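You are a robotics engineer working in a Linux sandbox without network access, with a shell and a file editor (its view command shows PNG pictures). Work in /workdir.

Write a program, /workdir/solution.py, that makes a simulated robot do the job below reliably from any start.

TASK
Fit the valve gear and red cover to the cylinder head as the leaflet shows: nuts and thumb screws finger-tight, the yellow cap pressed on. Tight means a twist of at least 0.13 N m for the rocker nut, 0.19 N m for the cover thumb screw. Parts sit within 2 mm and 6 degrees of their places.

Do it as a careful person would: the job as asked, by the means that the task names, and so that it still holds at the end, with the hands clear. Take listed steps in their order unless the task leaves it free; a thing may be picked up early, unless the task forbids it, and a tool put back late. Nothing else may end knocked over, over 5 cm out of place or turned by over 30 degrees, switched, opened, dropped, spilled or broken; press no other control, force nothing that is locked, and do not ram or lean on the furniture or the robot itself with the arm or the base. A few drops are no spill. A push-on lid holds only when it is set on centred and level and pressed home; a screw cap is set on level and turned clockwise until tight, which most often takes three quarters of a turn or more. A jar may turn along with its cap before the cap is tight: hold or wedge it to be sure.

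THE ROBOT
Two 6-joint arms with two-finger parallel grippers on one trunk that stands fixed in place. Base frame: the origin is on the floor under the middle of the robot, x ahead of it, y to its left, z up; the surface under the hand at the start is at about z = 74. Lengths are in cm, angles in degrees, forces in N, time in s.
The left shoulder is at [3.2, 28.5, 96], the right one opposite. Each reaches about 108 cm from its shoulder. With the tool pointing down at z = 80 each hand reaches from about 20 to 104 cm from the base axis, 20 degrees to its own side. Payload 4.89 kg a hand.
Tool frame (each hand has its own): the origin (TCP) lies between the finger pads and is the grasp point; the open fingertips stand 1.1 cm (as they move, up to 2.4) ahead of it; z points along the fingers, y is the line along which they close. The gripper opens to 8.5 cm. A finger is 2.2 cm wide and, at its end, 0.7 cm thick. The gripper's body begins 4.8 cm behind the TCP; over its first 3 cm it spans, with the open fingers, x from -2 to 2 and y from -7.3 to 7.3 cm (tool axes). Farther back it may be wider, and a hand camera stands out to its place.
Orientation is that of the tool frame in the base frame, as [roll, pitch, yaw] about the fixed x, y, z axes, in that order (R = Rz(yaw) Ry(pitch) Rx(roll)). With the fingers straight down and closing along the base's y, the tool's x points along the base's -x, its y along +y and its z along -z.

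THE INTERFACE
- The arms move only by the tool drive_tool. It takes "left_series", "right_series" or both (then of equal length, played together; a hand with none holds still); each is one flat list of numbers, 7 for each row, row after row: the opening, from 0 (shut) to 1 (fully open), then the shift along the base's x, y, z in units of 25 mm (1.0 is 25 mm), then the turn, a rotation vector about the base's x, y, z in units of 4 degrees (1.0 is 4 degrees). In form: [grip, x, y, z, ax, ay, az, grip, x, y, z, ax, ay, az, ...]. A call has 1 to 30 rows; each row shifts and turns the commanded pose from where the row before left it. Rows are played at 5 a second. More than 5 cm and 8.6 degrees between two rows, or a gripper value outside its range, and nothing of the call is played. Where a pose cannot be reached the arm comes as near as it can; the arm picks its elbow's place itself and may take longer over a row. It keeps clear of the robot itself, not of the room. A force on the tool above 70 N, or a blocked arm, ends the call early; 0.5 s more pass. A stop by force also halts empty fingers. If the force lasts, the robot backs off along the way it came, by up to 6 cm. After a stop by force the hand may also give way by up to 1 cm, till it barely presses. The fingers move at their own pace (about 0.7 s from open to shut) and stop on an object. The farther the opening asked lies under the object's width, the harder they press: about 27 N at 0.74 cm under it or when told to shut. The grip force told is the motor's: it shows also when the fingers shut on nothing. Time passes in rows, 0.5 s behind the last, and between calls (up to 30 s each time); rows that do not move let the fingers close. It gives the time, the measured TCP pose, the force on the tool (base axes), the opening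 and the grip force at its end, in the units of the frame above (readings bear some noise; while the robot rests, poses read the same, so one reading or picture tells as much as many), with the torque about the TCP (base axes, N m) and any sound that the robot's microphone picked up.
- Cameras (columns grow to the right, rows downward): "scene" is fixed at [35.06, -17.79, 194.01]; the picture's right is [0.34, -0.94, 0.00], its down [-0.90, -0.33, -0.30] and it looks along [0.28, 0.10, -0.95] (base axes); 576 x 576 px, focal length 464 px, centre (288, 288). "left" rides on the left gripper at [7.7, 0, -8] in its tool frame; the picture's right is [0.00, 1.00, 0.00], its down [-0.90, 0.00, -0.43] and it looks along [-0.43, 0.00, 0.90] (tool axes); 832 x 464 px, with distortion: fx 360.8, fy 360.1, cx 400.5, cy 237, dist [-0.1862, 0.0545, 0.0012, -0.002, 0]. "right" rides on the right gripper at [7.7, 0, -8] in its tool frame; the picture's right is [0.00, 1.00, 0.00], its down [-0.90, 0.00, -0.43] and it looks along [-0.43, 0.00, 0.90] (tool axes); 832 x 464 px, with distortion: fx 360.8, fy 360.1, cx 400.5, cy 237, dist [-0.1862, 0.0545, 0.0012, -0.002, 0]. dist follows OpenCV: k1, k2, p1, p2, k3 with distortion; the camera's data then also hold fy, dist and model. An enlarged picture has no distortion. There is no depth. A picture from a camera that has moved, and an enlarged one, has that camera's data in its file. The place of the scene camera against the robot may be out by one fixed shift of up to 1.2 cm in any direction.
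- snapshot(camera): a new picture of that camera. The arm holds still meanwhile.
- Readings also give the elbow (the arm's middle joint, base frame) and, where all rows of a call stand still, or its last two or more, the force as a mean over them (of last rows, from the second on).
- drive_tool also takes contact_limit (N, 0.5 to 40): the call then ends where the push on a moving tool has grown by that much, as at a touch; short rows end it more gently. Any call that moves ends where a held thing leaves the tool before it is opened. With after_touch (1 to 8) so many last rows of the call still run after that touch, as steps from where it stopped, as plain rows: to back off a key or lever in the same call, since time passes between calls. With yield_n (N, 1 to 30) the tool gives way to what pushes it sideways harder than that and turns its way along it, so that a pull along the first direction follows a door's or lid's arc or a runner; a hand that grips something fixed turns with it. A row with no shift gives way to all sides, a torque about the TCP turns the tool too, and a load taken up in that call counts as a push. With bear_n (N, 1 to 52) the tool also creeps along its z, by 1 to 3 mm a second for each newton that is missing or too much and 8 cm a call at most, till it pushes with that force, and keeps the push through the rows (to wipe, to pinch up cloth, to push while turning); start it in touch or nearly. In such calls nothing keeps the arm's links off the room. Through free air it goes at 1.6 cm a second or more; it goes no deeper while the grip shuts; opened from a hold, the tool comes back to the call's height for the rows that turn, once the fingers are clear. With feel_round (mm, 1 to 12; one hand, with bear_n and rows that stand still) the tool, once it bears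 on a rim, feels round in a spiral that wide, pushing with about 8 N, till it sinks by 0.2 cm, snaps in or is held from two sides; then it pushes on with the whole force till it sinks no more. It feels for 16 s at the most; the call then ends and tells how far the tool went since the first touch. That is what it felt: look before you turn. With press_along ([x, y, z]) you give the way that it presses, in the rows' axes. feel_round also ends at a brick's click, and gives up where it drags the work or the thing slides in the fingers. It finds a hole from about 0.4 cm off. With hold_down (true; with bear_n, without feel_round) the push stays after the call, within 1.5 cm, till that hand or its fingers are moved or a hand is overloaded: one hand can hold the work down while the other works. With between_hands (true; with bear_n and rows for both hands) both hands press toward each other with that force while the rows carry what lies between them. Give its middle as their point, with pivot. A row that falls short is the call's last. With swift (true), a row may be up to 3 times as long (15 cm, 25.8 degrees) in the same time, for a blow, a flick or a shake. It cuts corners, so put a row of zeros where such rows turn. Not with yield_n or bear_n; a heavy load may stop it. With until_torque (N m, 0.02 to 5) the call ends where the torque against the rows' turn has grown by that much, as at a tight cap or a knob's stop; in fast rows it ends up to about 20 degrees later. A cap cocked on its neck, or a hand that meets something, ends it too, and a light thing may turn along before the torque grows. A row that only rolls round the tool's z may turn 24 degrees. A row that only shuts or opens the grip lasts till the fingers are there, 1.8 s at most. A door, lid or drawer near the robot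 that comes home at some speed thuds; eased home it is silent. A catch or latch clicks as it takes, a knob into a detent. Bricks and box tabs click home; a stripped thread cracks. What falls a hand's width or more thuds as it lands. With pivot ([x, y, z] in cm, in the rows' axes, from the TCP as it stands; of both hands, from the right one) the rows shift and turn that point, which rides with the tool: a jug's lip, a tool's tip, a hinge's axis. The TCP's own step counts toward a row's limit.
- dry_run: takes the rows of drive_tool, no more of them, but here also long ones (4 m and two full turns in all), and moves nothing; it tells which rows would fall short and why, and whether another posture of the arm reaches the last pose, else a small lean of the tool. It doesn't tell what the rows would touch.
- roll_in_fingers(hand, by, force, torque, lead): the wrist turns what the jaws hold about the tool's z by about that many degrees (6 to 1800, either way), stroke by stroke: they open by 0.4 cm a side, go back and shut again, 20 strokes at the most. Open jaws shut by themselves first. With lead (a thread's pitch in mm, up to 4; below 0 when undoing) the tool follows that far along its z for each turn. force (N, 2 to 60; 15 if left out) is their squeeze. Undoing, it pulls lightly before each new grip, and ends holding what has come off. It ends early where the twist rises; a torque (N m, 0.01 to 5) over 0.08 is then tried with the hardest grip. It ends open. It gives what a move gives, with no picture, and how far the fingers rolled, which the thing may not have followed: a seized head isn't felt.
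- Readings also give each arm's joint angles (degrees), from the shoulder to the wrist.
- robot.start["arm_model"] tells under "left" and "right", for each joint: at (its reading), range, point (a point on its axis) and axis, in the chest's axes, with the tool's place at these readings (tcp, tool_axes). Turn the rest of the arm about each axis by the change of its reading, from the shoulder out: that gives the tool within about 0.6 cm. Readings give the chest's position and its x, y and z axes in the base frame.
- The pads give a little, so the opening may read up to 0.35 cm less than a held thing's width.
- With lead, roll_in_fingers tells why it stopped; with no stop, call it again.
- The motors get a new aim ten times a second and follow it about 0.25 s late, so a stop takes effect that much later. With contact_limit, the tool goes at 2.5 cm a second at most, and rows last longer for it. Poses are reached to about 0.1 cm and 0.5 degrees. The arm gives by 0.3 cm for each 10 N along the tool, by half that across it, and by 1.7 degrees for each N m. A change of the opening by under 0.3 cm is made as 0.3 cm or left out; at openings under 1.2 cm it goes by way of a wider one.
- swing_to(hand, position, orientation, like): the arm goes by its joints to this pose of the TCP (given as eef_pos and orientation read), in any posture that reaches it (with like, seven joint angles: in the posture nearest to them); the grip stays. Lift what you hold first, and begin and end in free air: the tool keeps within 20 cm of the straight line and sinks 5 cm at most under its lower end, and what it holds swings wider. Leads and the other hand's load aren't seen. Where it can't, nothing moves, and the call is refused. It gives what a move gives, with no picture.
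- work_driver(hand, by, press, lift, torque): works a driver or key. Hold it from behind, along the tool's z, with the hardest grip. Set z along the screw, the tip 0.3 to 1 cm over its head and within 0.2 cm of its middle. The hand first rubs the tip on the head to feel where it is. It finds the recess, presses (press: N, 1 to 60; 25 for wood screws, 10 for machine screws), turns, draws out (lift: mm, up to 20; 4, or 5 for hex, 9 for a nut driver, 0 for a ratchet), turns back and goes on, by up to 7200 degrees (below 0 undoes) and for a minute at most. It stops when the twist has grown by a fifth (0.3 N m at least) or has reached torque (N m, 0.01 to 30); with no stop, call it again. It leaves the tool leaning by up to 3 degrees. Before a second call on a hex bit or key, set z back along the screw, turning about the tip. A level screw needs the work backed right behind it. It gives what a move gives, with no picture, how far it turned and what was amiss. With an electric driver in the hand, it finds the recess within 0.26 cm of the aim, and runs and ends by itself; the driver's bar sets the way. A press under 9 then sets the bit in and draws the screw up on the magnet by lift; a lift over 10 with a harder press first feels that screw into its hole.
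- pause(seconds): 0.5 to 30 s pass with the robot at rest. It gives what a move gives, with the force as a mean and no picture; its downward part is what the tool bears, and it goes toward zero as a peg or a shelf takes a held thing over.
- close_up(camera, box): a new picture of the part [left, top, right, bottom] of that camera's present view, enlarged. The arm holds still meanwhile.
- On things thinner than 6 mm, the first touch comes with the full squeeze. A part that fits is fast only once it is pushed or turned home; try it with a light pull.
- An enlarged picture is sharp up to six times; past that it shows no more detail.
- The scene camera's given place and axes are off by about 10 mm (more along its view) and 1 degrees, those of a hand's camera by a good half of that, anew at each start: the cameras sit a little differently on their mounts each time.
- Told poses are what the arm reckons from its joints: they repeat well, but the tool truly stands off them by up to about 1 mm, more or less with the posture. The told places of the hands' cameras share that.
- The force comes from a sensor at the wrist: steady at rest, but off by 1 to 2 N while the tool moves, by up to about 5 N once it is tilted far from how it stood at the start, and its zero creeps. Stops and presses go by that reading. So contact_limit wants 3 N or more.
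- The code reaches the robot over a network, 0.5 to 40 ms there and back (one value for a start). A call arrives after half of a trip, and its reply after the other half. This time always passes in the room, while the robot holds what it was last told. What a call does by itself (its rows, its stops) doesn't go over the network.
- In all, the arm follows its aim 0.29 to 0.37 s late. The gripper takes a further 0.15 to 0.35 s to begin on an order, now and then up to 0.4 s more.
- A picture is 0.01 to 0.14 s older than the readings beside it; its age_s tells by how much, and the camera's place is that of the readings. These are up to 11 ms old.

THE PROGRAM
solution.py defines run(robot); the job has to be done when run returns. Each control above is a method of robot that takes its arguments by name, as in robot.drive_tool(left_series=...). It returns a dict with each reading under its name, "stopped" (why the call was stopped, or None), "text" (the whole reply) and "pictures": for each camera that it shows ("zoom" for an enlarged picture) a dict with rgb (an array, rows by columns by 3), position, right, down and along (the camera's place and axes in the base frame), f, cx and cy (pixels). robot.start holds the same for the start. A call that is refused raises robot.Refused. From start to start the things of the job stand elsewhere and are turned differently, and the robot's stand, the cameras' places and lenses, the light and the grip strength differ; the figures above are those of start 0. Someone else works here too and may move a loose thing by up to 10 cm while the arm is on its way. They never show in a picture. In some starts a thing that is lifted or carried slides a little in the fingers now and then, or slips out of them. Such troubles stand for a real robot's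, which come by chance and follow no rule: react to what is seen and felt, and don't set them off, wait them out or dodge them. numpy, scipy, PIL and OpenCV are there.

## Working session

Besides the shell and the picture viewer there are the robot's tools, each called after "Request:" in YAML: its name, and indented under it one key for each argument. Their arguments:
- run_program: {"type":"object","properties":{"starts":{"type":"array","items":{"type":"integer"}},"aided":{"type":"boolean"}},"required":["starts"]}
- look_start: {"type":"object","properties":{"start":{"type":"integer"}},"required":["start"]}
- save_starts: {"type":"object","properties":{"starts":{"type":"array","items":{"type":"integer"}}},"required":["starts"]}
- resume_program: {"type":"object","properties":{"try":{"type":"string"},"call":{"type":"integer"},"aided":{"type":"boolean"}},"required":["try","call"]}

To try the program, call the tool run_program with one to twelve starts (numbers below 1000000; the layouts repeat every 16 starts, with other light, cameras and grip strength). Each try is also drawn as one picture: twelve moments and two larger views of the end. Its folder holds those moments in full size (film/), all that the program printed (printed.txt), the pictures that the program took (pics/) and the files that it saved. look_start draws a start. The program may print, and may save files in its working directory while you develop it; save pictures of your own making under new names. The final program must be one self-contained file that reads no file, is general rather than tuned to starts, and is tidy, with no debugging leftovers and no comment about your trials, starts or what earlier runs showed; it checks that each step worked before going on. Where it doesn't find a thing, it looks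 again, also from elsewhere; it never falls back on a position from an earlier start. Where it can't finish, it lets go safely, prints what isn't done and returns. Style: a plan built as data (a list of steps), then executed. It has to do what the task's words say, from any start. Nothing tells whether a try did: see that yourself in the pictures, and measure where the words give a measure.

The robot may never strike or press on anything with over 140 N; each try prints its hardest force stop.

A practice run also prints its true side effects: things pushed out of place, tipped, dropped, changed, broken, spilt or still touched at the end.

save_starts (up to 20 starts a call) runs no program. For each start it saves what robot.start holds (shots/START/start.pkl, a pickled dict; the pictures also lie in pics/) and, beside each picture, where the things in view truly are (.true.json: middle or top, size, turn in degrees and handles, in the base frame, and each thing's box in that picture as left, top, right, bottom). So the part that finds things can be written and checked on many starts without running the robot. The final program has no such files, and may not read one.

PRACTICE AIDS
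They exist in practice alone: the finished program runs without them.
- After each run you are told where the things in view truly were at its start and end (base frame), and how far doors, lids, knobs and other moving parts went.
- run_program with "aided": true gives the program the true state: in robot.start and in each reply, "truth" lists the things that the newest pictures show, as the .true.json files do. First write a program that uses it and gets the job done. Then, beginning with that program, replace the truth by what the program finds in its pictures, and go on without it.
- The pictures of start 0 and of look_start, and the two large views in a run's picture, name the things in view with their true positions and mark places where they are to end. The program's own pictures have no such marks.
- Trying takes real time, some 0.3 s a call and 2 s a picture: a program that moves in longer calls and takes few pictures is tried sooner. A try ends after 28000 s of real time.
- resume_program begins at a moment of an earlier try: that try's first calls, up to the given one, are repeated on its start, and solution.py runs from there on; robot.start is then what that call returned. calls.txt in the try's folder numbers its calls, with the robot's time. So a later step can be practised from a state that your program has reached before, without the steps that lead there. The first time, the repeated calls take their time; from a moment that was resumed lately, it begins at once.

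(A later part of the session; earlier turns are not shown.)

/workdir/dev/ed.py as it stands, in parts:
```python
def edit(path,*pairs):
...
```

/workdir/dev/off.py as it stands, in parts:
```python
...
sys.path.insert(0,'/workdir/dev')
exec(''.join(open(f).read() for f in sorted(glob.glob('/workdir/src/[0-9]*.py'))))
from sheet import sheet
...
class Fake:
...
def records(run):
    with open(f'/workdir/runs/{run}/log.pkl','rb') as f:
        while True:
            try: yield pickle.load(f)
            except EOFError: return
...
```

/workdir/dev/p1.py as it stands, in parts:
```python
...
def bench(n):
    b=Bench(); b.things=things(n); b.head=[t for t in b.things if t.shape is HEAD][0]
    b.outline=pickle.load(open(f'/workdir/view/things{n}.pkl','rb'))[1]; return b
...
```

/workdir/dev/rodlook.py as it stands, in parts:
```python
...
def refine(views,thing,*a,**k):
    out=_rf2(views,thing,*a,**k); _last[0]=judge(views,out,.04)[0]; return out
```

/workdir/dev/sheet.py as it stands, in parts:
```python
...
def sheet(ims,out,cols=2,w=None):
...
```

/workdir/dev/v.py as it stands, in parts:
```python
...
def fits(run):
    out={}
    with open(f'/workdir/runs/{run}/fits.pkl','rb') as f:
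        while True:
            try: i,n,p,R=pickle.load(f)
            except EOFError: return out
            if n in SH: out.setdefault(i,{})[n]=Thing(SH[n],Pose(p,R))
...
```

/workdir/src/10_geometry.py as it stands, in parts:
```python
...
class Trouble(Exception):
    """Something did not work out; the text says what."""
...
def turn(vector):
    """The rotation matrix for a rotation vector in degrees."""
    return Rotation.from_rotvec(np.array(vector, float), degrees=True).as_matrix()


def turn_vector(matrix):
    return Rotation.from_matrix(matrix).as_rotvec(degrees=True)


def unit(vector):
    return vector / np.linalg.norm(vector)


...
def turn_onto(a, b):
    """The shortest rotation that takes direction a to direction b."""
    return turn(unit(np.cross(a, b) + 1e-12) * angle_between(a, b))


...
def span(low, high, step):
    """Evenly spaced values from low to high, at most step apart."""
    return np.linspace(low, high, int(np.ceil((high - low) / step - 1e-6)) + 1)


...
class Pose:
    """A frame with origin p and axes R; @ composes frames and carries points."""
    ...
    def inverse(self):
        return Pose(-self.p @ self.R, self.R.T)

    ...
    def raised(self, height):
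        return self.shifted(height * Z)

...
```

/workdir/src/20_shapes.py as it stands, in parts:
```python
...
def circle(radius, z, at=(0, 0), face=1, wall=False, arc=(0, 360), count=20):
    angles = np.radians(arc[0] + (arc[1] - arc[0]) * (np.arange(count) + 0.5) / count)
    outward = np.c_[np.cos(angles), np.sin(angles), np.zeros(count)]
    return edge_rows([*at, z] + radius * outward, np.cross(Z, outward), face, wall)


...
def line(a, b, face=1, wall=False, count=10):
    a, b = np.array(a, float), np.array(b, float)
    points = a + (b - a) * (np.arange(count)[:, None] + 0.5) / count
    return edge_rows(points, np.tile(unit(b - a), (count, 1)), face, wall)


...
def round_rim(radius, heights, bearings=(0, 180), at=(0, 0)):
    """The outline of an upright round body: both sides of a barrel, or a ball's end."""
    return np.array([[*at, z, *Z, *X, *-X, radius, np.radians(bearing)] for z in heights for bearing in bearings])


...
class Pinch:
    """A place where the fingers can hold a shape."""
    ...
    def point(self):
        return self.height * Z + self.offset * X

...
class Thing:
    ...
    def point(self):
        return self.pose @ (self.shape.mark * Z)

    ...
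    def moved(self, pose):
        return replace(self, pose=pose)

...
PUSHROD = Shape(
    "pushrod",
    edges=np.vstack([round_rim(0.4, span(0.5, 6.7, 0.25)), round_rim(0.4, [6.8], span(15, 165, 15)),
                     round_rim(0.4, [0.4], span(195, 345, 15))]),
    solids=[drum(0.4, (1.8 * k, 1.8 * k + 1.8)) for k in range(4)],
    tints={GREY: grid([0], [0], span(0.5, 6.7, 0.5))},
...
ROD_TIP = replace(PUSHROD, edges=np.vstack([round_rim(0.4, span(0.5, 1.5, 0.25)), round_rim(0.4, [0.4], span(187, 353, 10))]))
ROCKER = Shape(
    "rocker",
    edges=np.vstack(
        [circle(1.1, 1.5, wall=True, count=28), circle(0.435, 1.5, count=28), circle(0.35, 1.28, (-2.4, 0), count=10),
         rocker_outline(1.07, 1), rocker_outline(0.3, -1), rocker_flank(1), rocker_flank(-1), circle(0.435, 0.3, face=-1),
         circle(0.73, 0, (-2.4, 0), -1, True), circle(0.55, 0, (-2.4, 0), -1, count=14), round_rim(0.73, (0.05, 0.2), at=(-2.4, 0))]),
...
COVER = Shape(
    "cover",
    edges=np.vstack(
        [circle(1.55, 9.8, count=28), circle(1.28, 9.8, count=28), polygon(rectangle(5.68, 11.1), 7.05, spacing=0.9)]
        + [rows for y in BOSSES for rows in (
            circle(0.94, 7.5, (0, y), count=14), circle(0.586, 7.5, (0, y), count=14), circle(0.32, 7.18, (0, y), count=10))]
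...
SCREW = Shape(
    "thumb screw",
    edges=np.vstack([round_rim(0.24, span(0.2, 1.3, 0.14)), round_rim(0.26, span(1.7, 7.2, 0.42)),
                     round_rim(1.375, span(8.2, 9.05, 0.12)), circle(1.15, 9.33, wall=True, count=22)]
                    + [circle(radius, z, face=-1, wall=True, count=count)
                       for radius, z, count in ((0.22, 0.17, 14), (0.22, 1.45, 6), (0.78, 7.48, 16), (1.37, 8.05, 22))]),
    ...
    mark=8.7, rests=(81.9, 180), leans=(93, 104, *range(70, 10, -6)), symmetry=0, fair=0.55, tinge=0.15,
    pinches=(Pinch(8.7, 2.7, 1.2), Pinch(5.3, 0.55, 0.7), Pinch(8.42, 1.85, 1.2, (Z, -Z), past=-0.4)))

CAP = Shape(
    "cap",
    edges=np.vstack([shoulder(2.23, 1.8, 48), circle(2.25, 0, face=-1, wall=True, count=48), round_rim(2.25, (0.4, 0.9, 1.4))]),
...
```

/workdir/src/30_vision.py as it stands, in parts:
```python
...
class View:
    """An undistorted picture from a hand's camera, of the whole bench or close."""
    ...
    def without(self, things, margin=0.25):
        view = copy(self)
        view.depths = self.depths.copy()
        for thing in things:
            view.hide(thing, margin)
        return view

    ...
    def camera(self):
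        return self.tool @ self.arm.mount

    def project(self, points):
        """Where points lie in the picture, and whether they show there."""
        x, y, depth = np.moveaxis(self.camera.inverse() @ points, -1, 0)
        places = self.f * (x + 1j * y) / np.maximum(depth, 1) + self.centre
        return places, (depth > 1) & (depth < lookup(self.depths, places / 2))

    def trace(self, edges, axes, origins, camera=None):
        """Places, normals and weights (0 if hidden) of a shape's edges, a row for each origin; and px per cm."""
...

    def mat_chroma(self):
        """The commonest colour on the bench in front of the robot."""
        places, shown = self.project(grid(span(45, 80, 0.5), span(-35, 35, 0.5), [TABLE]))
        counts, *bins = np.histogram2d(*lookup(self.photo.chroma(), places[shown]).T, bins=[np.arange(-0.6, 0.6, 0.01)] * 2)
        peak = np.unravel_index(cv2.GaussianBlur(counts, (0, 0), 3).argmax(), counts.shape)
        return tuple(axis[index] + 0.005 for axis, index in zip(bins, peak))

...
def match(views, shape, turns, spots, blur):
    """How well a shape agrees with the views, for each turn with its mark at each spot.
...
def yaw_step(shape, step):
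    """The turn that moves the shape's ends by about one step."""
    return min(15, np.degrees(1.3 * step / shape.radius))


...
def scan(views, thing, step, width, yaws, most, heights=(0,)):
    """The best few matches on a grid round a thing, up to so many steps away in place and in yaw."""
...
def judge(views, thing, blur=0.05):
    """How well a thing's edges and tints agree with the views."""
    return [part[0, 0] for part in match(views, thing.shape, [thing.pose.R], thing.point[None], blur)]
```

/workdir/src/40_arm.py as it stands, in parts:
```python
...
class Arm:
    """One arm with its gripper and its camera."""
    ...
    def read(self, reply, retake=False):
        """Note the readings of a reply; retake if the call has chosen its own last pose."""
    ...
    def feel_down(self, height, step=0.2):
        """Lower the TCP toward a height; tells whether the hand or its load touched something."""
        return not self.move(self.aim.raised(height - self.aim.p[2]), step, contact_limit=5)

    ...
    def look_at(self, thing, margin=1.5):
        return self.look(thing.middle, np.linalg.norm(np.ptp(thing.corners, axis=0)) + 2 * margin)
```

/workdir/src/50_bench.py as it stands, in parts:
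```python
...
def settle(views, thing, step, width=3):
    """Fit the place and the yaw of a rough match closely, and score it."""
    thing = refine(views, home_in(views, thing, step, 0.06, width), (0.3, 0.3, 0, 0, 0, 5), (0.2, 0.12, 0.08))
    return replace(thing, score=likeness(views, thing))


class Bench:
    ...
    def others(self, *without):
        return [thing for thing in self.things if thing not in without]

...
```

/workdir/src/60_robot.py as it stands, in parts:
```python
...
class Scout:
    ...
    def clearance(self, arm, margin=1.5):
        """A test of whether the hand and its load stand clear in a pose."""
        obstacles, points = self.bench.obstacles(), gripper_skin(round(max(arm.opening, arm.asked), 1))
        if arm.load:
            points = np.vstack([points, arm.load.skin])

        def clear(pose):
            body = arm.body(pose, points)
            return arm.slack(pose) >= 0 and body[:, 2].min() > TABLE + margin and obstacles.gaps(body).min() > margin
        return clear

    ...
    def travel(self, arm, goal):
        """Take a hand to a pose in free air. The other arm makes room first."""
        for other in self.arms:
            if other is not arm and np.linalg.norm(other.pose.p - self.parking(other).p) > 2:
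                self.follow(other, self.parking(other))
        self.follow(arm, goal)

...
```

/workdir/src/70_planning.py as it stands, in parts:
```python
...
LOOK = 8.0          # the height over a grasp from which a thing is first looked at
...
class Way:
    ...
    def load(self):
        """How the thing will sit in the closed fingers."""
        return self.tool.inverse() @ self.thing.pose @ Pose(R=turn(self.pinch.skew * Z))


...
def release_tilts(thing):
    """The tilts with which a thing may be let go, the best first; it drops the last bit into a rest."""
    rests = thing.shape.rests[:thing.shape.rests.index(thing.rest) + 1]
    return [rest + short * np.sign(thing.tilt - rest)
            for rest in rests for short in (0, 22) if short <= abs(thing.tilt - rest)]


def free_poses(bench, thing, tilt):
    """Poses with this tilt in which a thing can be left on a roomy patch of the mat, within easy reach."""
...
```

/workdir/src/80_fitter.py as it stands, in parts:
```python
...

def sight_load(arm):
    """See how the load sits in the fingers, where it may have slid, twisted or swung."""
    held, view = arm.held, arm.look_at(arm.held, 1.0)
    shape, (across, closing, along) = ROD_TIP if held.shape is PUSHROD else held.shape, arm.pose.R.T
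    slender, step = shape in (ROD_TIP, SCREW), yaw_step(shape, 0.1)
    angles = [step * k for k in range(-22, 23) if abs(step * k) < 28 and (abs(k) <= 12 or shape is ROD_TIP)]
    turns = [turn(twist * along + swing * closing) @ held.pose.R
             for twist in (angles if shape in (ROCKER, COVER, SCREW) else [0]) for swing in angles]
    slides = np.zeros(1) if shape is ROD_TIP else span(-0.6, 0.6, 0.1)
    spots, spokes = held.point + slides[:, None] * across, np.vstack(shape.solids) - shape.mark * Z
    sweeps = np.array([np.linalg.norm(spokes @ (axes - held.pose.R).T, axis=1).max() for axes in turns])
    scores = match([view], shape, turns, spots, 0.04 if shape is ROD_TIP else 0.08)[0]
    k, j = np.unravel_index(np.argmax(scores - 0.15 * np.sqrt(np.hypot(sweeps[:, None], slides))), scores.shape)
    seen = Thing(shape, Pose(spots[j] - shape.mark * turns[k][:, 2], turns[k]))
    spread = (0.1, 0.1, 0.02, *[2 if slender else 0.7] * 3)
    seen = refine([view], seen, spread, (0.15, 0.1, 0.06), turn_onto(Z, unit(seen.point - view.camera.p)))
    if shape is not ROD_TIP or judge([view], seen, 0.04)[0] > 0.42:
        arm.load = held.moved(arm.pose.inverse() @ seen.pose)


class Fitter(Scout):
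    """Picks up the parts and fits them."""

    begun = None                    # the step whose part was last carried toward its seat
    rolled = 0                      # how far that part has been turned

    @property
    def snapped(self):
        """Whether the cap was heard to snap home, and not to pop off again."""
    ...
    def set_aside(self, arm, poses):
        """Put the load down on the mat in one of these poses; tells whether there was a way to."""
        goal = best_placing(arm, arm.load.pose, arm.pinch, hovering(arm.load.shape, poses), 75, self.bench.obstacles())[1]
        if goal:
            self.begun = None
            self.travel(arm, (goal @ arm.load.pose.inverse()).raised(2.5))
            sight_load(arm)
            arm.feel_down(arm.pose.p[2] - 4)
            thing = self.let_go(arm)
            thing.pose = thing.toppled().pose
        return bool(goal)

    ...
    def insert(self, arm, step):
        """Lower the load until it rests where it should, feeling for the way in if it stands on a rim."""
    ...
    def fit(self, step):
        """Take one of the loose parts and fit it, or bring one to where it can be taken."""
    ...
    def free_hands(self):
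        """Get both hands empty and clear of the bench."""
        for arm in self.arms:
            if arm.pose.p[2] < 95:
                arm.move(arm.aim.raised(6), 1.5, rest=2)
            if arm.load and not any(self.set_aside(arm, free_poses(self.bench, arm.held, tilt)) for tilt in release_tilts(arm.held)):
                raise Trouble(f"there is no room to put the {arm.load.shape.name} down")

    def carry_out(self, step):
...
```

```bash
cd /workdir/dev; export OMP_NUM_THREADS=1 OPENBLAS_NUM_THREADS=1; nproc; cat > sw4.py <<'EOF'
# collect held-screw views with the load as it was believed before the sighting
from off import *
from v import fits
import copy as _c
from multiprocessing import Pool
def one(run):
    F=fits(run); recs=[(i,e) for i,e in enumerate(records(run)) if e['tag'].endswith('sight_load') and 'thumb screw' in F.get(i,{})]
    lines=open(f'/workdir/runs/{run}/trace.txt').read().split('\n'); out=[]
    for i,e in recs:
        k=next(k for k,l in enumerate(lines) if l.startswith(f'  view {i} '))
        l=next((l for l in lines[k:k+4] if l.strip().startswith('load')),None)
        if not l: continue
        import re
        nums=[np.array(s.split(),float) for s in re.findall(r'\[([^\]]*)\]',l)]
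        tool=Pose(e['p'],e['R']); fit=tool.inverse()@F[i]['thumb screw'].pose
        R=turn(-nums[2])@fit.R; point=fit@(8.7*Z)-nums[1]
        out.append((run,i,e,point-8.7*R[:,2],R,fit.p,fit.R))
    return out
if __name__=='__main__':
    runs=[os.path.basename(r) for p in('028_start1*','032_start1*','033*','034_start1*') for r in sorted(glob.glob('/workdir/runs/'+p))]
    with Pool(4) as P: C=sum(P.map(one,runs),[])
    pickle.dump(C,open('screws.pkl','wb')); print(len(C))
EOF
time python sw4.py; cat sheet.py
```

```text
1
106
import sys,pickle,cv2,numpy as np,glob
def sheet(ims,out,cols=2,w=None):
    ims=[im if im.ndim==3 else cv2.cvtColor(im,cv2.COLOR_GRAY2BGR) for im in ims]
    if w: ims=[cv2.resize(im,(w,int(im.shape[0]*w/im.shape[1])),interpolation=cv2.INTER_AREA) for im in ims]
    H=max(i.shape[0] for i in ims);W=max(i.shape[1] for i in ims)
    rows=(len(ims)+cols-1)//cols
    S=np.zeros((rows*H,cols*W,3),np.uint8)
    for k,im in enumerate(ims): S[k//cols*H:k//cols*H+im.shape[0],k%cols*W:k%cols*W+im.shape[1]]=im
    if S.shape[1]>1500: S=cv2.resize(S,None,fx=1500/S.shape[1],fy=1500/S.shape[1],interpolation=cv2.INTER_AREA)
    cv2.imwrite(out,S)
if __name__=='__main__':
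    L=pickle.load(open(sys.argv[1]+'/log.pkl','rb')); tags=sys.argv[3].split(',')
    ims=[]
    for i,e in enumerate(L):
        if e['tag'] in tags or str(i) in tags:
            im=e['pic']['rgb'][:,:,::-1].copy(); cv2.putText(im,f"{i} {e['tag']}",(5,20),0,.7,(0,255,255),2); ims.append(im)
    sheet(ims,sys.argv[2],int(sys.argv[4]) if len(sys.argv)>4 else 2,int(sys.argv[5]) if len(sys.argv)>5 else None)
real	0m6.739s
user	0m1.941s
sys	0m3.271s
```

```bash
cd /workdir/dev; export OMP_NUM_THREADS=1 OPENBLAS_NUM_THREADS=1; cat > sw5.py <<'EOF'
from off import *
C=pickle.load(open('screws.pkl','rb')); r=Fake(0)
def case(c):
    run,i,e,p,R,p2,R2=c
    A=Arm(r,e['side']); A.pose=Pose(e['p'],e['R']); A.opening=e['opening']; A.mount=Pose(*e['mount']); A.mat=tuple(e['mat'])
    v=View(dict(e['pic'],rgb=cv2.imdecode(e['png'],1)),A,True); A.look_at=lambda *a:v; A.look=lambda *a:v
    A.load=Thing(SCREW,Pose(p,R)); return A,v,Thing(SCREW,Pose(p,R)),Thing(SCREW,Pose(p2,R2))
def strip(v,A,loads,label):
    im=v.photo.rgb[:,:,::-1].copy(); u=v.project((A.pose@loads[0].pose).p[None])[0][0]
    for l,col,dx in zip(loads,((255,128,0),(0,0,255),(0,255,0)),(-1,1,1)):
        q=v.project((A.pose@l.pose).p[None])[0][0]; k=14 if col!=(0,0,255) else 26
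        cv2.line(im,(int(q.real+dx*k),int(q.imag)),(int(q.real+dx*(k+12)),int(q.imag)),col,2)
    x=int(np.clip(u.real,42,832-42)); im=np.ascontiguousarray(im[30:350,x-42:x+42]); cv2.putText(im,label,(1,14),0,.45,(0,255,255),1); return im
if __name__=='__main__':
    res=[]
    for n,c in enumerate(C):
        A,v,prior,old=case(c); sight_load(A); new=A.load
        d=[turn_vector(x.pose.R@prior.pose.R.T) for x in(old,new)]
        res.append((n,strip(v,A,[prior,old,new],f'{n} {d[0][1]:.0f} {d[1][1]:.0f}'),d,judge([v],A.held,.08)[0]))
    for k in range(2): sheet([x[1] for x in res[k*53:k*53+53]],f'/workdir/view/{"ab"[k]}.png',18)
    for n,_,d,s in res:
        if np.abs(d[0]-d[1]).max()>2.5: print(n,C[n][0],C[n][1],d[0],d[1],'%.2f'%s)
EOF
cd ..; cat > /tmp/e1.py <<'EOF'
import sys; sys.path.insert(0,'/workdir/dev')
from ed import edit
import glob
f=lambda p: glob.glob('/workdir/src/'+p+'*')[0]
edit(f('80'),(('def sight_load(arm):','class Fitter(Scout):'),'''def swung(view, held, closing):
    """A held screw, turned about the fingers' line to where its shaft is seen to end."""
    swings = span(-70, 40, 1.5)
    turns = [turn(swing * closing) @ held.pose.R for swing in swings]
    shaft, beyond = (match([view], part, turns, held.point[None], 0.06)[0][:, 0] for part in (SCREW_TIP, PAST_TIP))
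    axes = turns[np.argmax(shaft - 0.7 * beyond - 0.04 * np.sqrt(np.abs(swings)))]
    return held.moved(Pose(held.point - held.shape.mark * axes[:, 2], axes))


def sight_load(arm):
    """See how the load sits in the fingers, where it may have slid, twisted or swung."""
    held, view = arm.held, arm.look_at(arm.held, 1.0)
    shape, (across, closing, along) = ROD_TIP if held.shape is PUSHROD else held.shape, arm.pose.R.T
    slender, step = shape in (ROD_TIP, SCREW), yaw_step(shape, 0.1)
    if shape is SCREW:
        held = swung(view, held, closing)
    angles = [step * k for k in range(-22, 23) if abs(step * k) < 28 and (abs(k) <= 12 or shape is ROD_TIP)]
    turns = [turn(twist * along + swing * closing) @ held.pose.R
             for twist in (angles if shape in (ROCKER, COVER, SCREW) else [0]) for swing in angles]
    slides = np.zeros(1) if shape is ROD_TIP else span(-0.6, 0.6, 0.1)
    spots, spokes = held.point + slides[:, None] * across, np.vstack(shape.solids) - shape.mark * Z
    sweeps = np.array([np.linalg.norm(spokes @ (axes - held.pose.R).T, axis=1).max() for axes in turns])
    scores = match([view], shape, turns, spots, 0.04 if shape is ROD_TIP else 0.08)[0]
    k, j = np.unravel_index(np.argmax(scores - 0.15 * np.sqrt(np.hypot(sweeps[:, None], slides))), scores.shape)
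    seen = Thing(shape, Pose(spots[j] - shape.mark * turns[k][:, 2], turns[k]))
    spread = (0.1, 0.1, 0.02, *[2 if slender else 0.7] * 3)
    seen = refine([view], seen, spread, (0.15, 0.1, 0.06), turn_onto(Z, unit(seen.point - view.camera.p)))
    if shape is not ROD_TIP or judge([view], seen, 0.04)[0] > 0.42:
        arm.load = held.moved(arm.pose.inverse() @ seen.pose)


'''))
edit(f('20'),('''Pinch(8.42, 1.85, 1.2, (Z, -Z), past=-0.4)))
''','''Pinch(8.42, 1.85, 1.2, (Z, -Z), past=-0.4)))
SCREW_TIP = replace(SCREW, edges=np.vstack([round_rim(0.24, span(0.2, 2, 0.14)), round_rim(0.22, [0.25], span(200, 340, 20))]))
PAST_TIP = replace(SCREW, edges=round_rim(0.25, span(-1.7, -0.2, 0.15)))
'''))
EOF
cat dev/ed.py; cp -r src src_bak_035; python /tmp/e1.py; sed -n 1,40p src/80*; cd dev; time python sw5.py
```

```text
def edit(path,*pairs):
    path='/workdir/'+path; s=open(path).read()
    for a,b in pairs:
        if isinstance(a,tuple):
            i=s.index(a[0]); j=s.index(a[1],i) if a[1] else len(s); s=s[:i]+b+s[j:]
        else:
            assert s.count(a)==1,(path,a,s.count(a)); s=s.replace(a,b)
    open(path,'w').write(s)
# ---------------------------------------------------------------- fitting the parts

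def sight_load(arm):
    """See how the load sits in the fingers, where it may have slid, twisted or swung."""
    held, view = arm.held, arm.look_at(arm.held, 1.0)
    shape, (across, closing, along) = ROD_TIP if held.shape is PUSHROD else held.shape, arm.pose.R.T
    slender, step = shape in (ROD_TIP, SCREW), yaw_step(shape, 0.1)
    angles = [step * k for k in range(-22, 23) if abs(step * k) < 28 and (abs(k) <= 12 or shape is ROD_TIP)]
    turns = [turn(twist * along + swing * closing) @ held.pose.R
             for twist in (angles if shape in (ROCKER, COVER, SCREW) else [0]) for swing in angles]
    slides = np.zeros(1) if shape is ROD_TIP else span(-0.6, 0.6, 0.1)
    spots, spokes = held.point + slides[:, None] * across, np.vstack(shape.solids) - shape.mark * Z
    sweeps = np.array([np.linalg.norm(spokes @ (axes - held.pose.R).T, axis=1).max() for axes in turns])
    scores = match([view], shape, turns, spots, 0.04 if shape is ROD_TIP else 0.08)[0]
    k, j = np.unravel_index(np.argmax(scores - 0.15 * np.sqrt(np.hypot(sweeps[:, None], slides))), scores.shape)
    seen = Thing(shape, Pose(spots[j] - shape.mark * turns[k][:, 2], turns[k]))
    spread = (0.1, 0.1, 0.02, *[2 if slender else 0.7] * 3)
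    seen = refine([view], seen, spread, (0.15, 0.1, 0.06), turn_onto(Z, unit(seen.point - view.camera.p)))
    if shape is not ROD_TIP or judge([view], seen, 0.04)[0] > 0.42:
        arm.load = held.moved(arm.pose.inverse() @ seen.pose)


class Fitter(Scout):
    """Picks up the parts and fits them."""

    begun = None                    # the step whose part was last carried toward its seat
    rolled = 0                      # how far that part has been turned

    @property
    def snapped(self):
        """Whether the cap was heard to snap home, and not to pop off again."""
        return any(arm.heard.rfind("snap") > arm.heard.rfind("pop") for arm in self.arms)

    # ---- picking up

    def sight(self, arm, thing, reach):
        """Look at a loose thing once more, and better its pose."""
        if thing.shape is PUSHROD and thing.tilt < 1:
            return self.sight_rod(arm, thing)
        views, steps = [arm.look_at(thing, reach + 0.7).without(self.bench.others(thing), 0.1)], round(reach / 0.1)
5 028_start103 147 [-0.2  6.  -0.9] [-0.42  1.75 -0.97] 0.85
35 032_start112 146 [ 0.1  0.1 -0.4] [ 0.04 -5.93 -0.2 ] 0.55
48 032_start117 167 [-1.   0.  -1.4] [-0.37 10.48 -2.2 ] 0.83
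79 034_start121 273 [ -0.5 -11.1  -5. ] [ 0.18 -0.08 -0.1 ] 0.29
97 034_start125 178 [ 0.2 -3.8  0.8] [-0.17 -0.15  0.11] 0.45Traceback (most recent call last):
  File "/tmp/e1.py", line 5, in <module>
    edit(f('80'),(('def sight_load(arm):','class Fitter(Scout):'),'''def swung(view, held, closing):
    ~~~~^^^^^^^^^^^^^^^^^^^^^^^^^^^^^^^^^^^^^^^^^^^^^^^^^^^^^^^^^^^^^^^^^^^^^^^^^^^^^^^^^^^^^^^^^^^^
        """A held screw, turned about the fingers' line to where its shaft is seen to end."""
        ^^^^^^^^^^^^^^^^^^^^^^^^^^^^^^^^^^^^^^^^^^^^^^^^^^^^^^^^^^^^^^^^^^^^^^^^^^^^^^^^^^^^^
    ...<28 lines>...
    
    
    '''))
    ^^^^^
  File "/workdir/dev/ed.py", line 2, in edit
    path='/workdir/'+path; s=open(path).read()
                             ~~~~^^^^^^
FileNotFoundError: [Errno 2] No such file or directory: '/workdir//workdir/src/80_fitter.py'

real	0m42.724s
user	0m40.546s
sys	0m0.584s
```

```bash
cd /workdir; export OMP_NUM_THREADS=1 OPENBLAS_NUM_THREADS=1; sed -i "s#f=lambda p: glob.glob('/workdir/src/'+p+'\*')\[0\]#f=lambda p: glob.glob('/workdir/src/'+p+'*')[0][9:]#" /tmp/e1.py; python /tmp/e1.py; cd dev; time python sw5.py
```

```text
1 028_start100 159 [-0.2 -2.2  1.2] [-0.13 20.63  0.32] 0.37
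5 028_start103 147 [-0.2  6.  -0.9] [-0.42  1.61 -0.97] 0.85
10 028_start103 170 [-0.1  2.2  0.1] [ 0.22 -8.54 -0.27] 0.64
12 028_start104 154 [ 0.2 -0.4 -0.2] [ 0.09 -3.98 -0.1 ] 0.63
22 028_start107 288 [-0.  -0.1 -0.1] [-0.01 -5.94  0.1 ] 0.49
41 032_start114 161 [ 0.  -2.6  0.2] [ -0.02 -14.66   0.09] 0.54
48 032_start117 167 [-1.   0.  -1.4] [-0.35 10.35 -2.18] 0.84
54 032_start118 157 [-0.3 -2.9  1.3] [  0.51 -14.44   1.36] 0.72
66 033_start118 3 [ 0.  -0.1  0.3] [ 0.01 11.58  0.13] 0.48
69 034_start120 141 [-0.1 -2.   0.2] [  0.13 -12.06  -0.14] 0.68
72 034_start121 249 [0.  0.1 0.1] [-0.05 -9.    0.21] 0.53
74 034_start121 263 [ 0.3 -0.1 -0.3] [  0.55 -18.32  -0.35] 0.64
75 034_start121 265 [ 0.3 -9.7  0.7] [  0.53 -24.52   0.67] 0.58
76 034_start121 267 [-0.3  0.   0.2] [  0.06 -14.51  -0.03] 0.61
77 034_start121 269 [-0.3 -2.7  3.7] [  1.39 -29.73   6.03] 0.57
78 034_start121 271 [-0.1  0.   0.1] [  0.48 -22.55  -0.15] 0.54
79 034_start121 273 [ -0.5 -11.1  -5. ] [ -1.49 -17.85  -9.54] 0.59
85 034_start123 182 [-0.  -0.1  0. ] [ -0.11 -38.74   0.32] 0.50
91 034_start124 177 [ 0.2 -0.1 -0.2] [  0.16 -18.48  -0.1 ] 0.60
92 034_start124 179 [0. 0. 0.] [  1.55 -32.88   6.05] 0.63
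93 034_start124 181 [-0.1 -0.9  1.9] [  1.77 -51.26   2.27] 0.35
real	0m49.212s
user	0m47.859s
sys	0m0.652s
```

View /workdir/view/a.png

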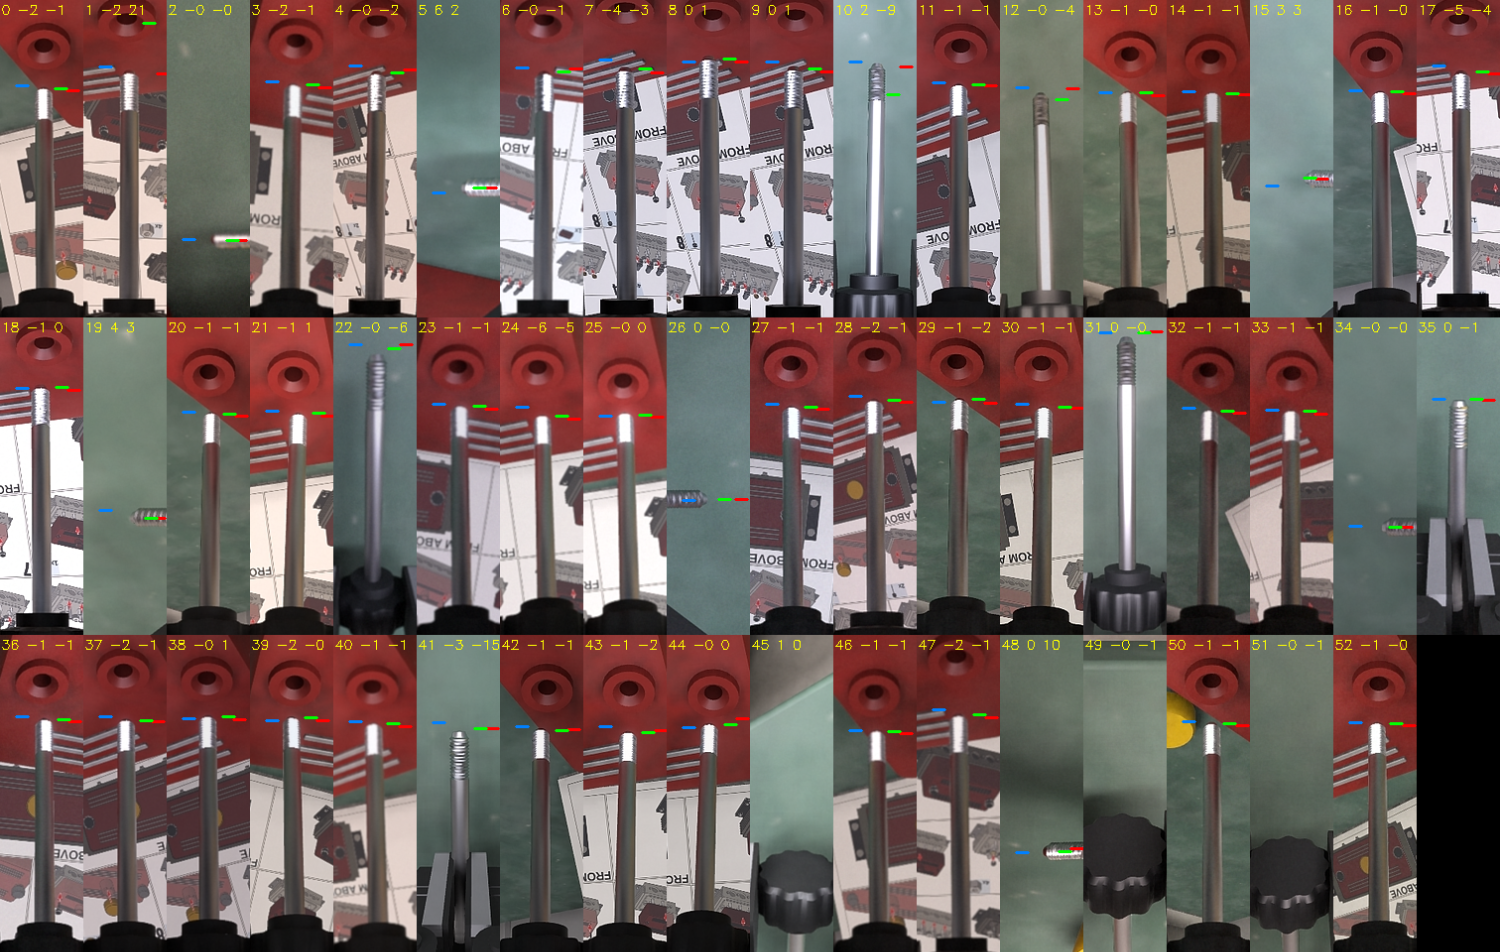

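View /workdir/view/b.png

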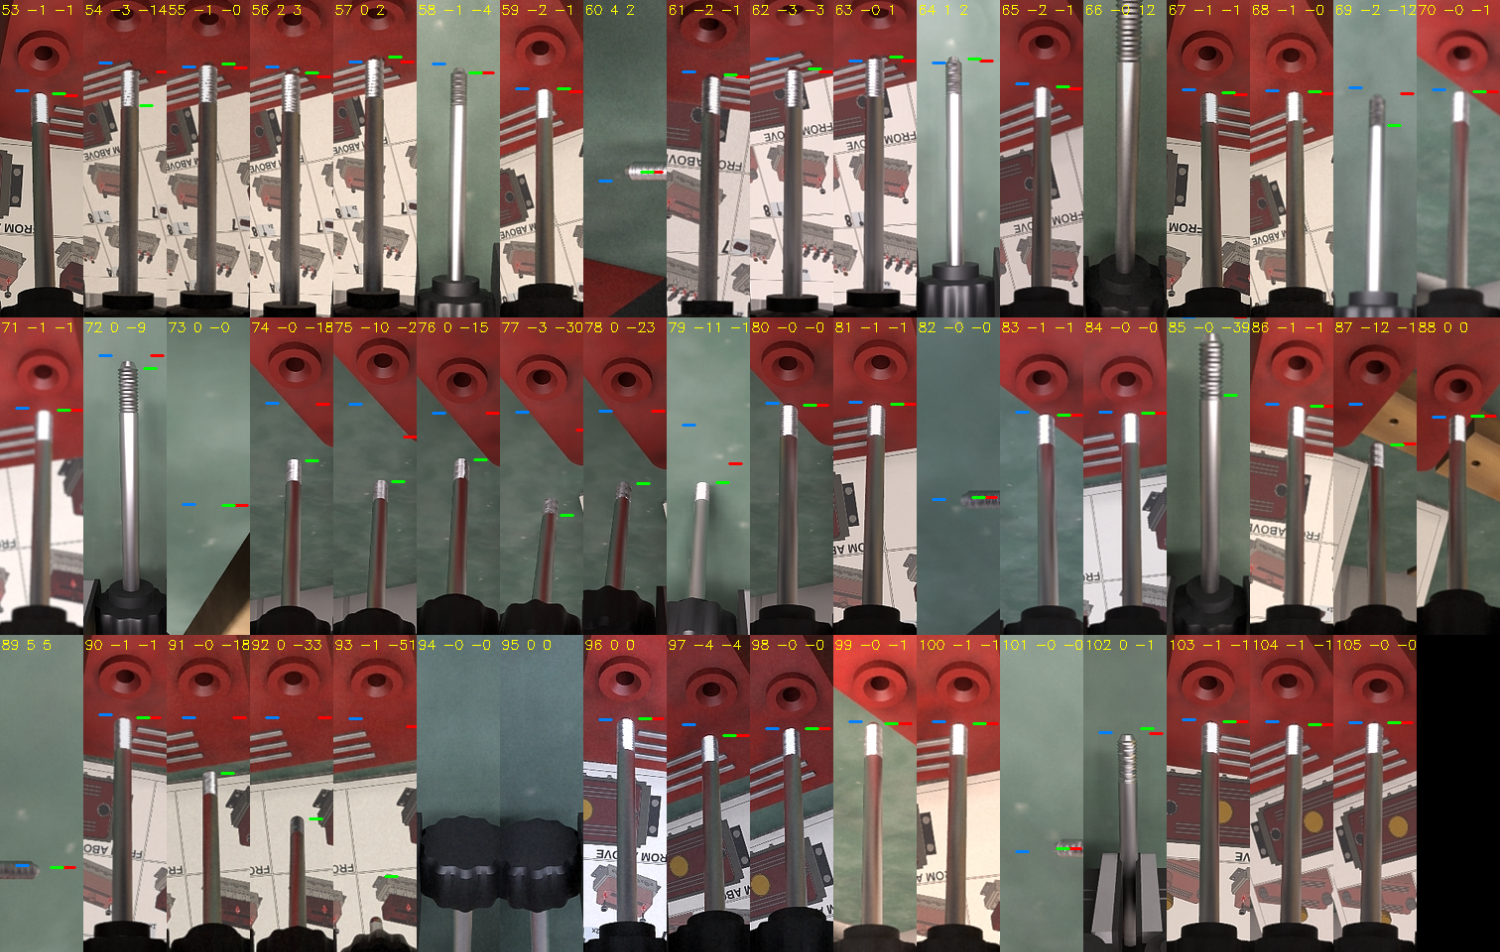

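```bash
cd /workdir/dev; export OMP_NUM_THREADS=1 OPENBLAS_NUM_THREADS=1; cat > sw6.py <<'EOF'
from sw5 import *
SW=span(-66,36,1.0)
ring=lambda z,r=.22: round_rim(r,[z],span(200,340,20))
cross=lambda zs: np.vstack([round_rim(0.001,zs,[90])])
FE=dict(all=SCREW.edges, thread=round_rim(.24,span(.2,1.3,.14)), neck=round_rim(.26,span(1.6,3,.2)), shaft=round_rim(.26,span(1.6,7.2,.3)),
        end=circle(.22,.17,face=-1,wall=True,count=14), ring=ring(.25), start=circle(.22,1.45,face=-1,wall=True,count=14), past=round_rim(.25,span(-1.5,-.2,.15)), far=round_rim(.25,span(-3,-.2,.2)))
lab={1:-2,10:1,12:0,54:-3,69:-2,74:-18.3,75:-24.5,76:-14.5,77:-24,78:-22.5,79:-18,91:-18.5,92:-33,85:-2,22:-3,72:-4}
skip={2,5,15,19,26,34,35,41,45,48,49,51,60,66,73,82,89,93,94,95,101,102}
out=[]
for n,c in enumerate(C):
    if n in skip: continue
    A,v,prior,old=case(c); held=old.moved(A.pose@old.pose)
    axis=unit(np.cross(held.point-v.camera.p,held.pose.axis)); axis*=np.sign(axis@A.pose.R[:,1])
    o=turn_vector(old.pose.R@prior.pose.R.T)[1]
    turns=[turn((s-o)*axis)@held.pose.R for s in SW]
    F={(k,b):match([v],replace(SCREW,edges=e),turns,held.point[None],b)[0][:,0] for k,e in FE.items() for b in(.05,.08,.12)}
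    out.append((n,lab.get(n,o),F))
pickle.dump((SW,out),open('prof.pkl','wb'))
EOF
time python sw6.py; cat > sw7.py <<'EOF'
import pickle,numpy as np,itertools
SW,D=pickle.load(open('prof.pkl','rb')); N=np.array([d[0] for d in D]); T=np.array([d[1] for d in D]); F={k:np.array([d[2][k] for d in D]) for k in D[0][2]}
good=np.abs(SW-T[:,None])<=3.5; bad=np.abs(SW-T[:,None])>5.5
def ev(S):
    m=np.where(good,S,-9).max(1)-np.where(bad,S,-9).max(1); return m
R=[]
for b in(.05,.08,.12):
  for wt,wn,ws,we,wr,wst,wp,pk,clip,pen in itertools.product((0,.5,1),(0,.5),(0,1),(0,.3,.6),(0,.3),(0,.3),(.5,1),('past','far'),(0,1),(.02,.04,.06)):
    g=F[pk,b]; g=np.maximum(g,0) if clip else g
    S=wt*F['thread',b]+wn*F['neck',b]+ws*F['shaft',b]+we*F['end',b]+wr*F['ring',b]+wst*F['start',b]-wp*g
    tot=wt+wn+ws+we+wr+wst+wp
    m=ev(S/tot-pen*np.sqrt(np.abs(SW))/2); R.append((np.mean(1/(1+np.exp(m/.02))),(m<0).sum(),b,wt,wn,ws,we,wr,wst,wp,pk,clip,pen,list(N[m<0.02]),np.sort(m)[:3].round(2)))
R.sort(key=lambda r:r[0])
for r in R[:14]: print('%.3f'%r[0],*r[1:-2],[int(x) for x in r[-2]],r[-1])
for b in(.05,.08,.12):
  for wp,pen in itertools.product((0,.2,.4),(.01,.02,.03)):
    m=ev(F['all',b]-wp*np.maximum(0,F['past',b])-pen*np.sqrt(np.abs(SW))); print('all',b,wp,pen,'%.3f'%np.mean(1/(1+np.exp(m/.02))),N[m<0])
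EOF
time python sw7.py
```

```text
0.021 1 0.08 0.5 0.5 1 0.6 0.3 0.3 1 far 1 0.06 [10, 77] [-0.02  0.01  0.04]
0.021 1 0.05 0.5 0.5 1 0 0.3 0.3 1 past 1 0.06 [77] [-0.05  0.02  0.03]
0.021 1 0.08 0.5 0.5 1 0.3 0.3 0.3 1 far 1 0.06 [10, 77] [-0.    0.01  0.03]
0.022 1 0.08 0.5 0.5 1 0.6 0.3 0.3 1 past 1 0.06 [10, 77] [-0.01  0.    0.02]
0.022 1 0.05 0.5 0.5 1 0 0.3 0.3 0.5 past 0 0.06 [77] [-0.06  0.03  0.03]
0.022 1 0.08 1 0.5 1 0.3 0.3 0.3 1 past 0 0.06 [75, 77] [-0.06  0.01  0.03]
0.022 1 0.08 0.5 0.5 1 0.3 0.3 0.3 1 past 1 0.06 [10, 75, 77] [-0.    0.    0.01]
0.022 2 0.08 0.5 0.5 1 0.6 0.3 0.3 0.5 far 0 0.06 [10, 77] [-0.02 -0.01  0.05]
0.022 0 0.05 0 0.5 0 0 0.3 0 1 past 1 0.06 [98] [0.01 0.02 0.03]
0.023 2 0.08 0.5 0.5 1 0.3 0.3 0.3 0.5 past 0 0.06 [10, 77] [-0.02 -0.    0.04]
0.023 2 0.08 1 0.5 1 0.6 0.3 0.3 1 past 0 0.06 [10, 77] [-0.05 -0.    0.03]
0.023 1 0.08 0.5 0 1 0.3 0.3 0.3 1 far 1 0.04 [10, 77] [-0.01  0.01  0.03]
0.023 1 0.05 0.5 0.5 0 0 0.3 0.3 1 past 1 0.06 [22, 75, 77] [-0.08  0.01  0.02]
0.023 1 0.08 0.5 0.5 1 0.6 0 0.3 1 far 1 0.06 [10, 77] [-0.02  0.01  0.03]
all 0.05 0 0.01 0.030 [72 77]
all 0.05 0 0.02 0.025 [72 77]
all 0.05 0 0.03 0.021 [72 77]
all 0.05 0.2 0.01 0.027 [72 77]
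all 0.05 0.2 0.02 0.023 [72 77]
all 0.05 0.2 0.03 0.020 [72 77]
all 0.05 0.4 0.01 0.026 [72 77]
all 0.05 0.4 0.02 0.022 [72 77]
all 0.05 0.4 0.03 0.020 [72 77]
all 0.08 0 0.01 0.027 [31 77]
all 0.08 0 0.02 0.016 []
all 0.08 0 0.03 0.012 []
all 0.08 0.2 0.01 0.017 []
all 0.08 0.2 0.02 0.010 []
all 0.08 0.2 0.03 0.011 []
all 0.08 0.4 0.01 0.013 []
all 0.08 0.4 0.02 0.007 []
all 0.08 0.4 0.03 0.010 []
all 0.12 0 0.01 0.061 [31 56 77 91]
all 0.12 0 0.02 0.052 [31 56 77 78 91]
all 0.12 0 0.03 0.051 [77 78 91]
all 0.12 0.2 0.01 0.047 [31 77 91]
all 0.12 0.2 0.02 0.045 [31 77 78 91]
all 0.12 0.2 0.03 0.048 [77 78 91]
all 0.12 0.4 0.01 0.045 [31 77 91]
all 0.12 0.4 0.02 0.044 [77 78 91]
all 0.12 0.4 0.03 0.048 [77 78 91]
real	1m9.890s
user	1m9.033s
sys	0m0.387s

real	0m2.101s
user	0m1.921s
sys	0m0.079s
```

```bash
cd /workdir; export OMP_NUM_THREADS=1 OPENBLAS_NUM_THREADS=1; cat > /tmp/e2.py <<'EOF'
import sys; sys.path.insert(0,'/workdir/dev')
from ed import edit
import glob
f=lambda p: glob.glob('/workdir/src/'+p+'*')[0][9:]
edit(f('80'),(('def swung(','def sight_load'),'''def swung(view, screw):
    """A held screw, swung within the plane in which it is seen until it ends where its shaft does."""
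    swings, normal = span(-60, 60, 1), unit(np.cross(screw.point - view.camera.p, screw.pose.axis))
    turns = [turn(swing * normal) @ screw.pose.R for swing in swings]
    own, beyond = (match([view], shape, turns, screw.point[None], 0.08)[0][:, 0] for shape in (SCREW, PAST_TIP))
    axes = turns[np.argmax(own - 0.4 * np.maximum(beyond, 0) - 0.02 * np.sqrt(np.abs(swings)))]
    return screw.moved(Pose(screw.point - SCREW.mark * axes[:, 2], axes))


'''),('''    if shape is SCREW:
        held = swung(view, held, closing)
''',''),('''    spread = (0.1, 0.1, 0.02, *[2''','''    if arm.pinch is SCREW.pinches[0] and abs(seen.pose.axis @ closing) < 0.5:
        seen = swung(view, seen)
    spread = (0.1, 0.1, 0.02, *[2'''),
('''        views, steps = [arm.look_at(thing, reach + 0.7).without(self.bench.others(thing), 0.1)], round(reach / 0.1)
        seen = settle(views, scan(views, thing, 0.1, steps, steps, 1)[0], 0.06, 1)
''','''        view, steps = arm.look_at(thing, reach + 0.7), round(reach / 0.1)
        views = [view.without(self.bench.others(thing), 0.1)]
        if views[0].showing(thing) < 0.6 * view.showing(thing):         # something else stands before it
            return
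        seen = settle(views, scan(views, thing, 0.1, steps, steps if thing.usual else 3, 1)[0], 0.06, 1)
'''),
('''            self.begun = None
            self.travel(arm, (goal @ arm.load.pose.inverse()).raised(2.5))
            sight_load(arm)
            arm.feel_down(arm.pose.p[2] - 4)
''','''            self.begun, tool = None, goal @ arm.load.pose.inverse()
            self.travel(arm, tool.raised(LOOK))
            arm.feel_down(tool.p[2] + 2.5, 0.5)
            sight_load(arm)
            arm.feel_down(tool.p[2] - 1.5)
'''),
('''            if arm.load and not any(self.set_aside(arm, free_poses(self.bench, arm.held, tilt)) for tilt in release_tilts(arm.held)):
                raise Trouble(f"there is no room to put the {arm.load.shape.name} down")
''','''            if arm.load:
                sight_load(arm)
                if not any(self.set_aside(arm, free_poses(self.bench, arm.held, tilt)) for tilt in release_tilts(arm.held)):
                    raise Trouble(f"there is no room to put the {arm.load.shape.name} down")
'''))
edit(f('20'),(('SCREW_TIP = ','PAST_TIP'),''),('span(-1.7, -0.2, 0.15)','span(-1.5, -0.2, 0.15)'))
edit(f('30'),('''    def mat_chroma(self):''','''    def showing(self, thing):
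        """How much of a thing's edges can be seen."""
        return self.trace(thing.shape.edges, thing.pose.R, thing.pose.p[None])[2].sum()

    def mat_chroma(self):'''))
EOF
python /tmp/e2.py; sed -n '/^class Pinch/,/^class /p' src/20* | head -30; cd dev; sed -i "s/A.load=Thing(SCREW,Pose(p,R));/A.load=Thing(SCREW,Pose(p,R)); A.pinch=SCREW.pinches[0 if e['opening']>2.3 else 1];/" sw5.py; python sw5.py; cp ../view/a.png ../view/c.png; python v.py 034_start127 374-375 380-381 426-429 raw c4
```

```text
class Pinch:
    """A place where the fingers can hold a shape."""
    height: float                       # on the shape's z axis
    width: float
    drop: float                         # how far the fingertips may reach below it
    closings: tuple = around(0, 15)     # the lines along which they may close
    past: float = np.inf                # how far they may reach past it
    skew: float = 0.0                   # by how much they turn the shape as they close
    offset: float = 0.0                 # along the shape's x axis

    @property
    def point(self):
        return self.height * Z + self.offset * X

    @property
    def opening(self):
        """How wide the fingers stand on their way to it."""
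        return round(self.width + 0.9 + 0.055 * abs(self.skew), 1)


@dataclass(eq=False)
class Shape:
5 028_start103 147 [-0.2  6.  -0.9] [-0.42  1.75 -0.97] 0.85
35 032_start112 146 [ 0.1  0.1 -0.4] [ 0.04 -5.93 -0.2 ] 0.55
48 032_start117 167 [-1.   0.  -1.4] [-0.37 10.48 -2.2 ] 0.83
72 034_start121 249 [0.  0.1 0.1] [ 0.08 -6.05 -0.53] 0.54
74 034_start121 263 [ 0.3 -0.1 -0.3] [  0.64 -18.27  -0.6 ] 0.63
75 034_start121 265 [ 0.3 -9.7  0.7] [  0.44 -24.26   0.47] 0.58
76 034_start121 267 [-0.3  0.   0.2] [  0.08 -14.53  -0.21] 0.61
77 034_start121 269 [-0.3 -2.7  3.7] [  0.93 -24.05   3.35] 0.52
78 034_start121 271 [-0.1  0.   0.1] [  1.29 -22.56   0.18] 0.55
79 034_start121 273 [ -0.5 -11.1  -5. ] [  2.03 -18.89  -0.12] 0.53
91 034_start124 177 [ 0.2 -0.1 -0.2] [  0.17 -18.51  -0.  ] 0.59
92 034_start124 179 [0. 0. 0.] [ -1.18 -33.38   0.72] 0.56
93 034_start124 181 [-0.1 -0.9  1.9] [ -0.84 -51.82   1.92] 0.36
```

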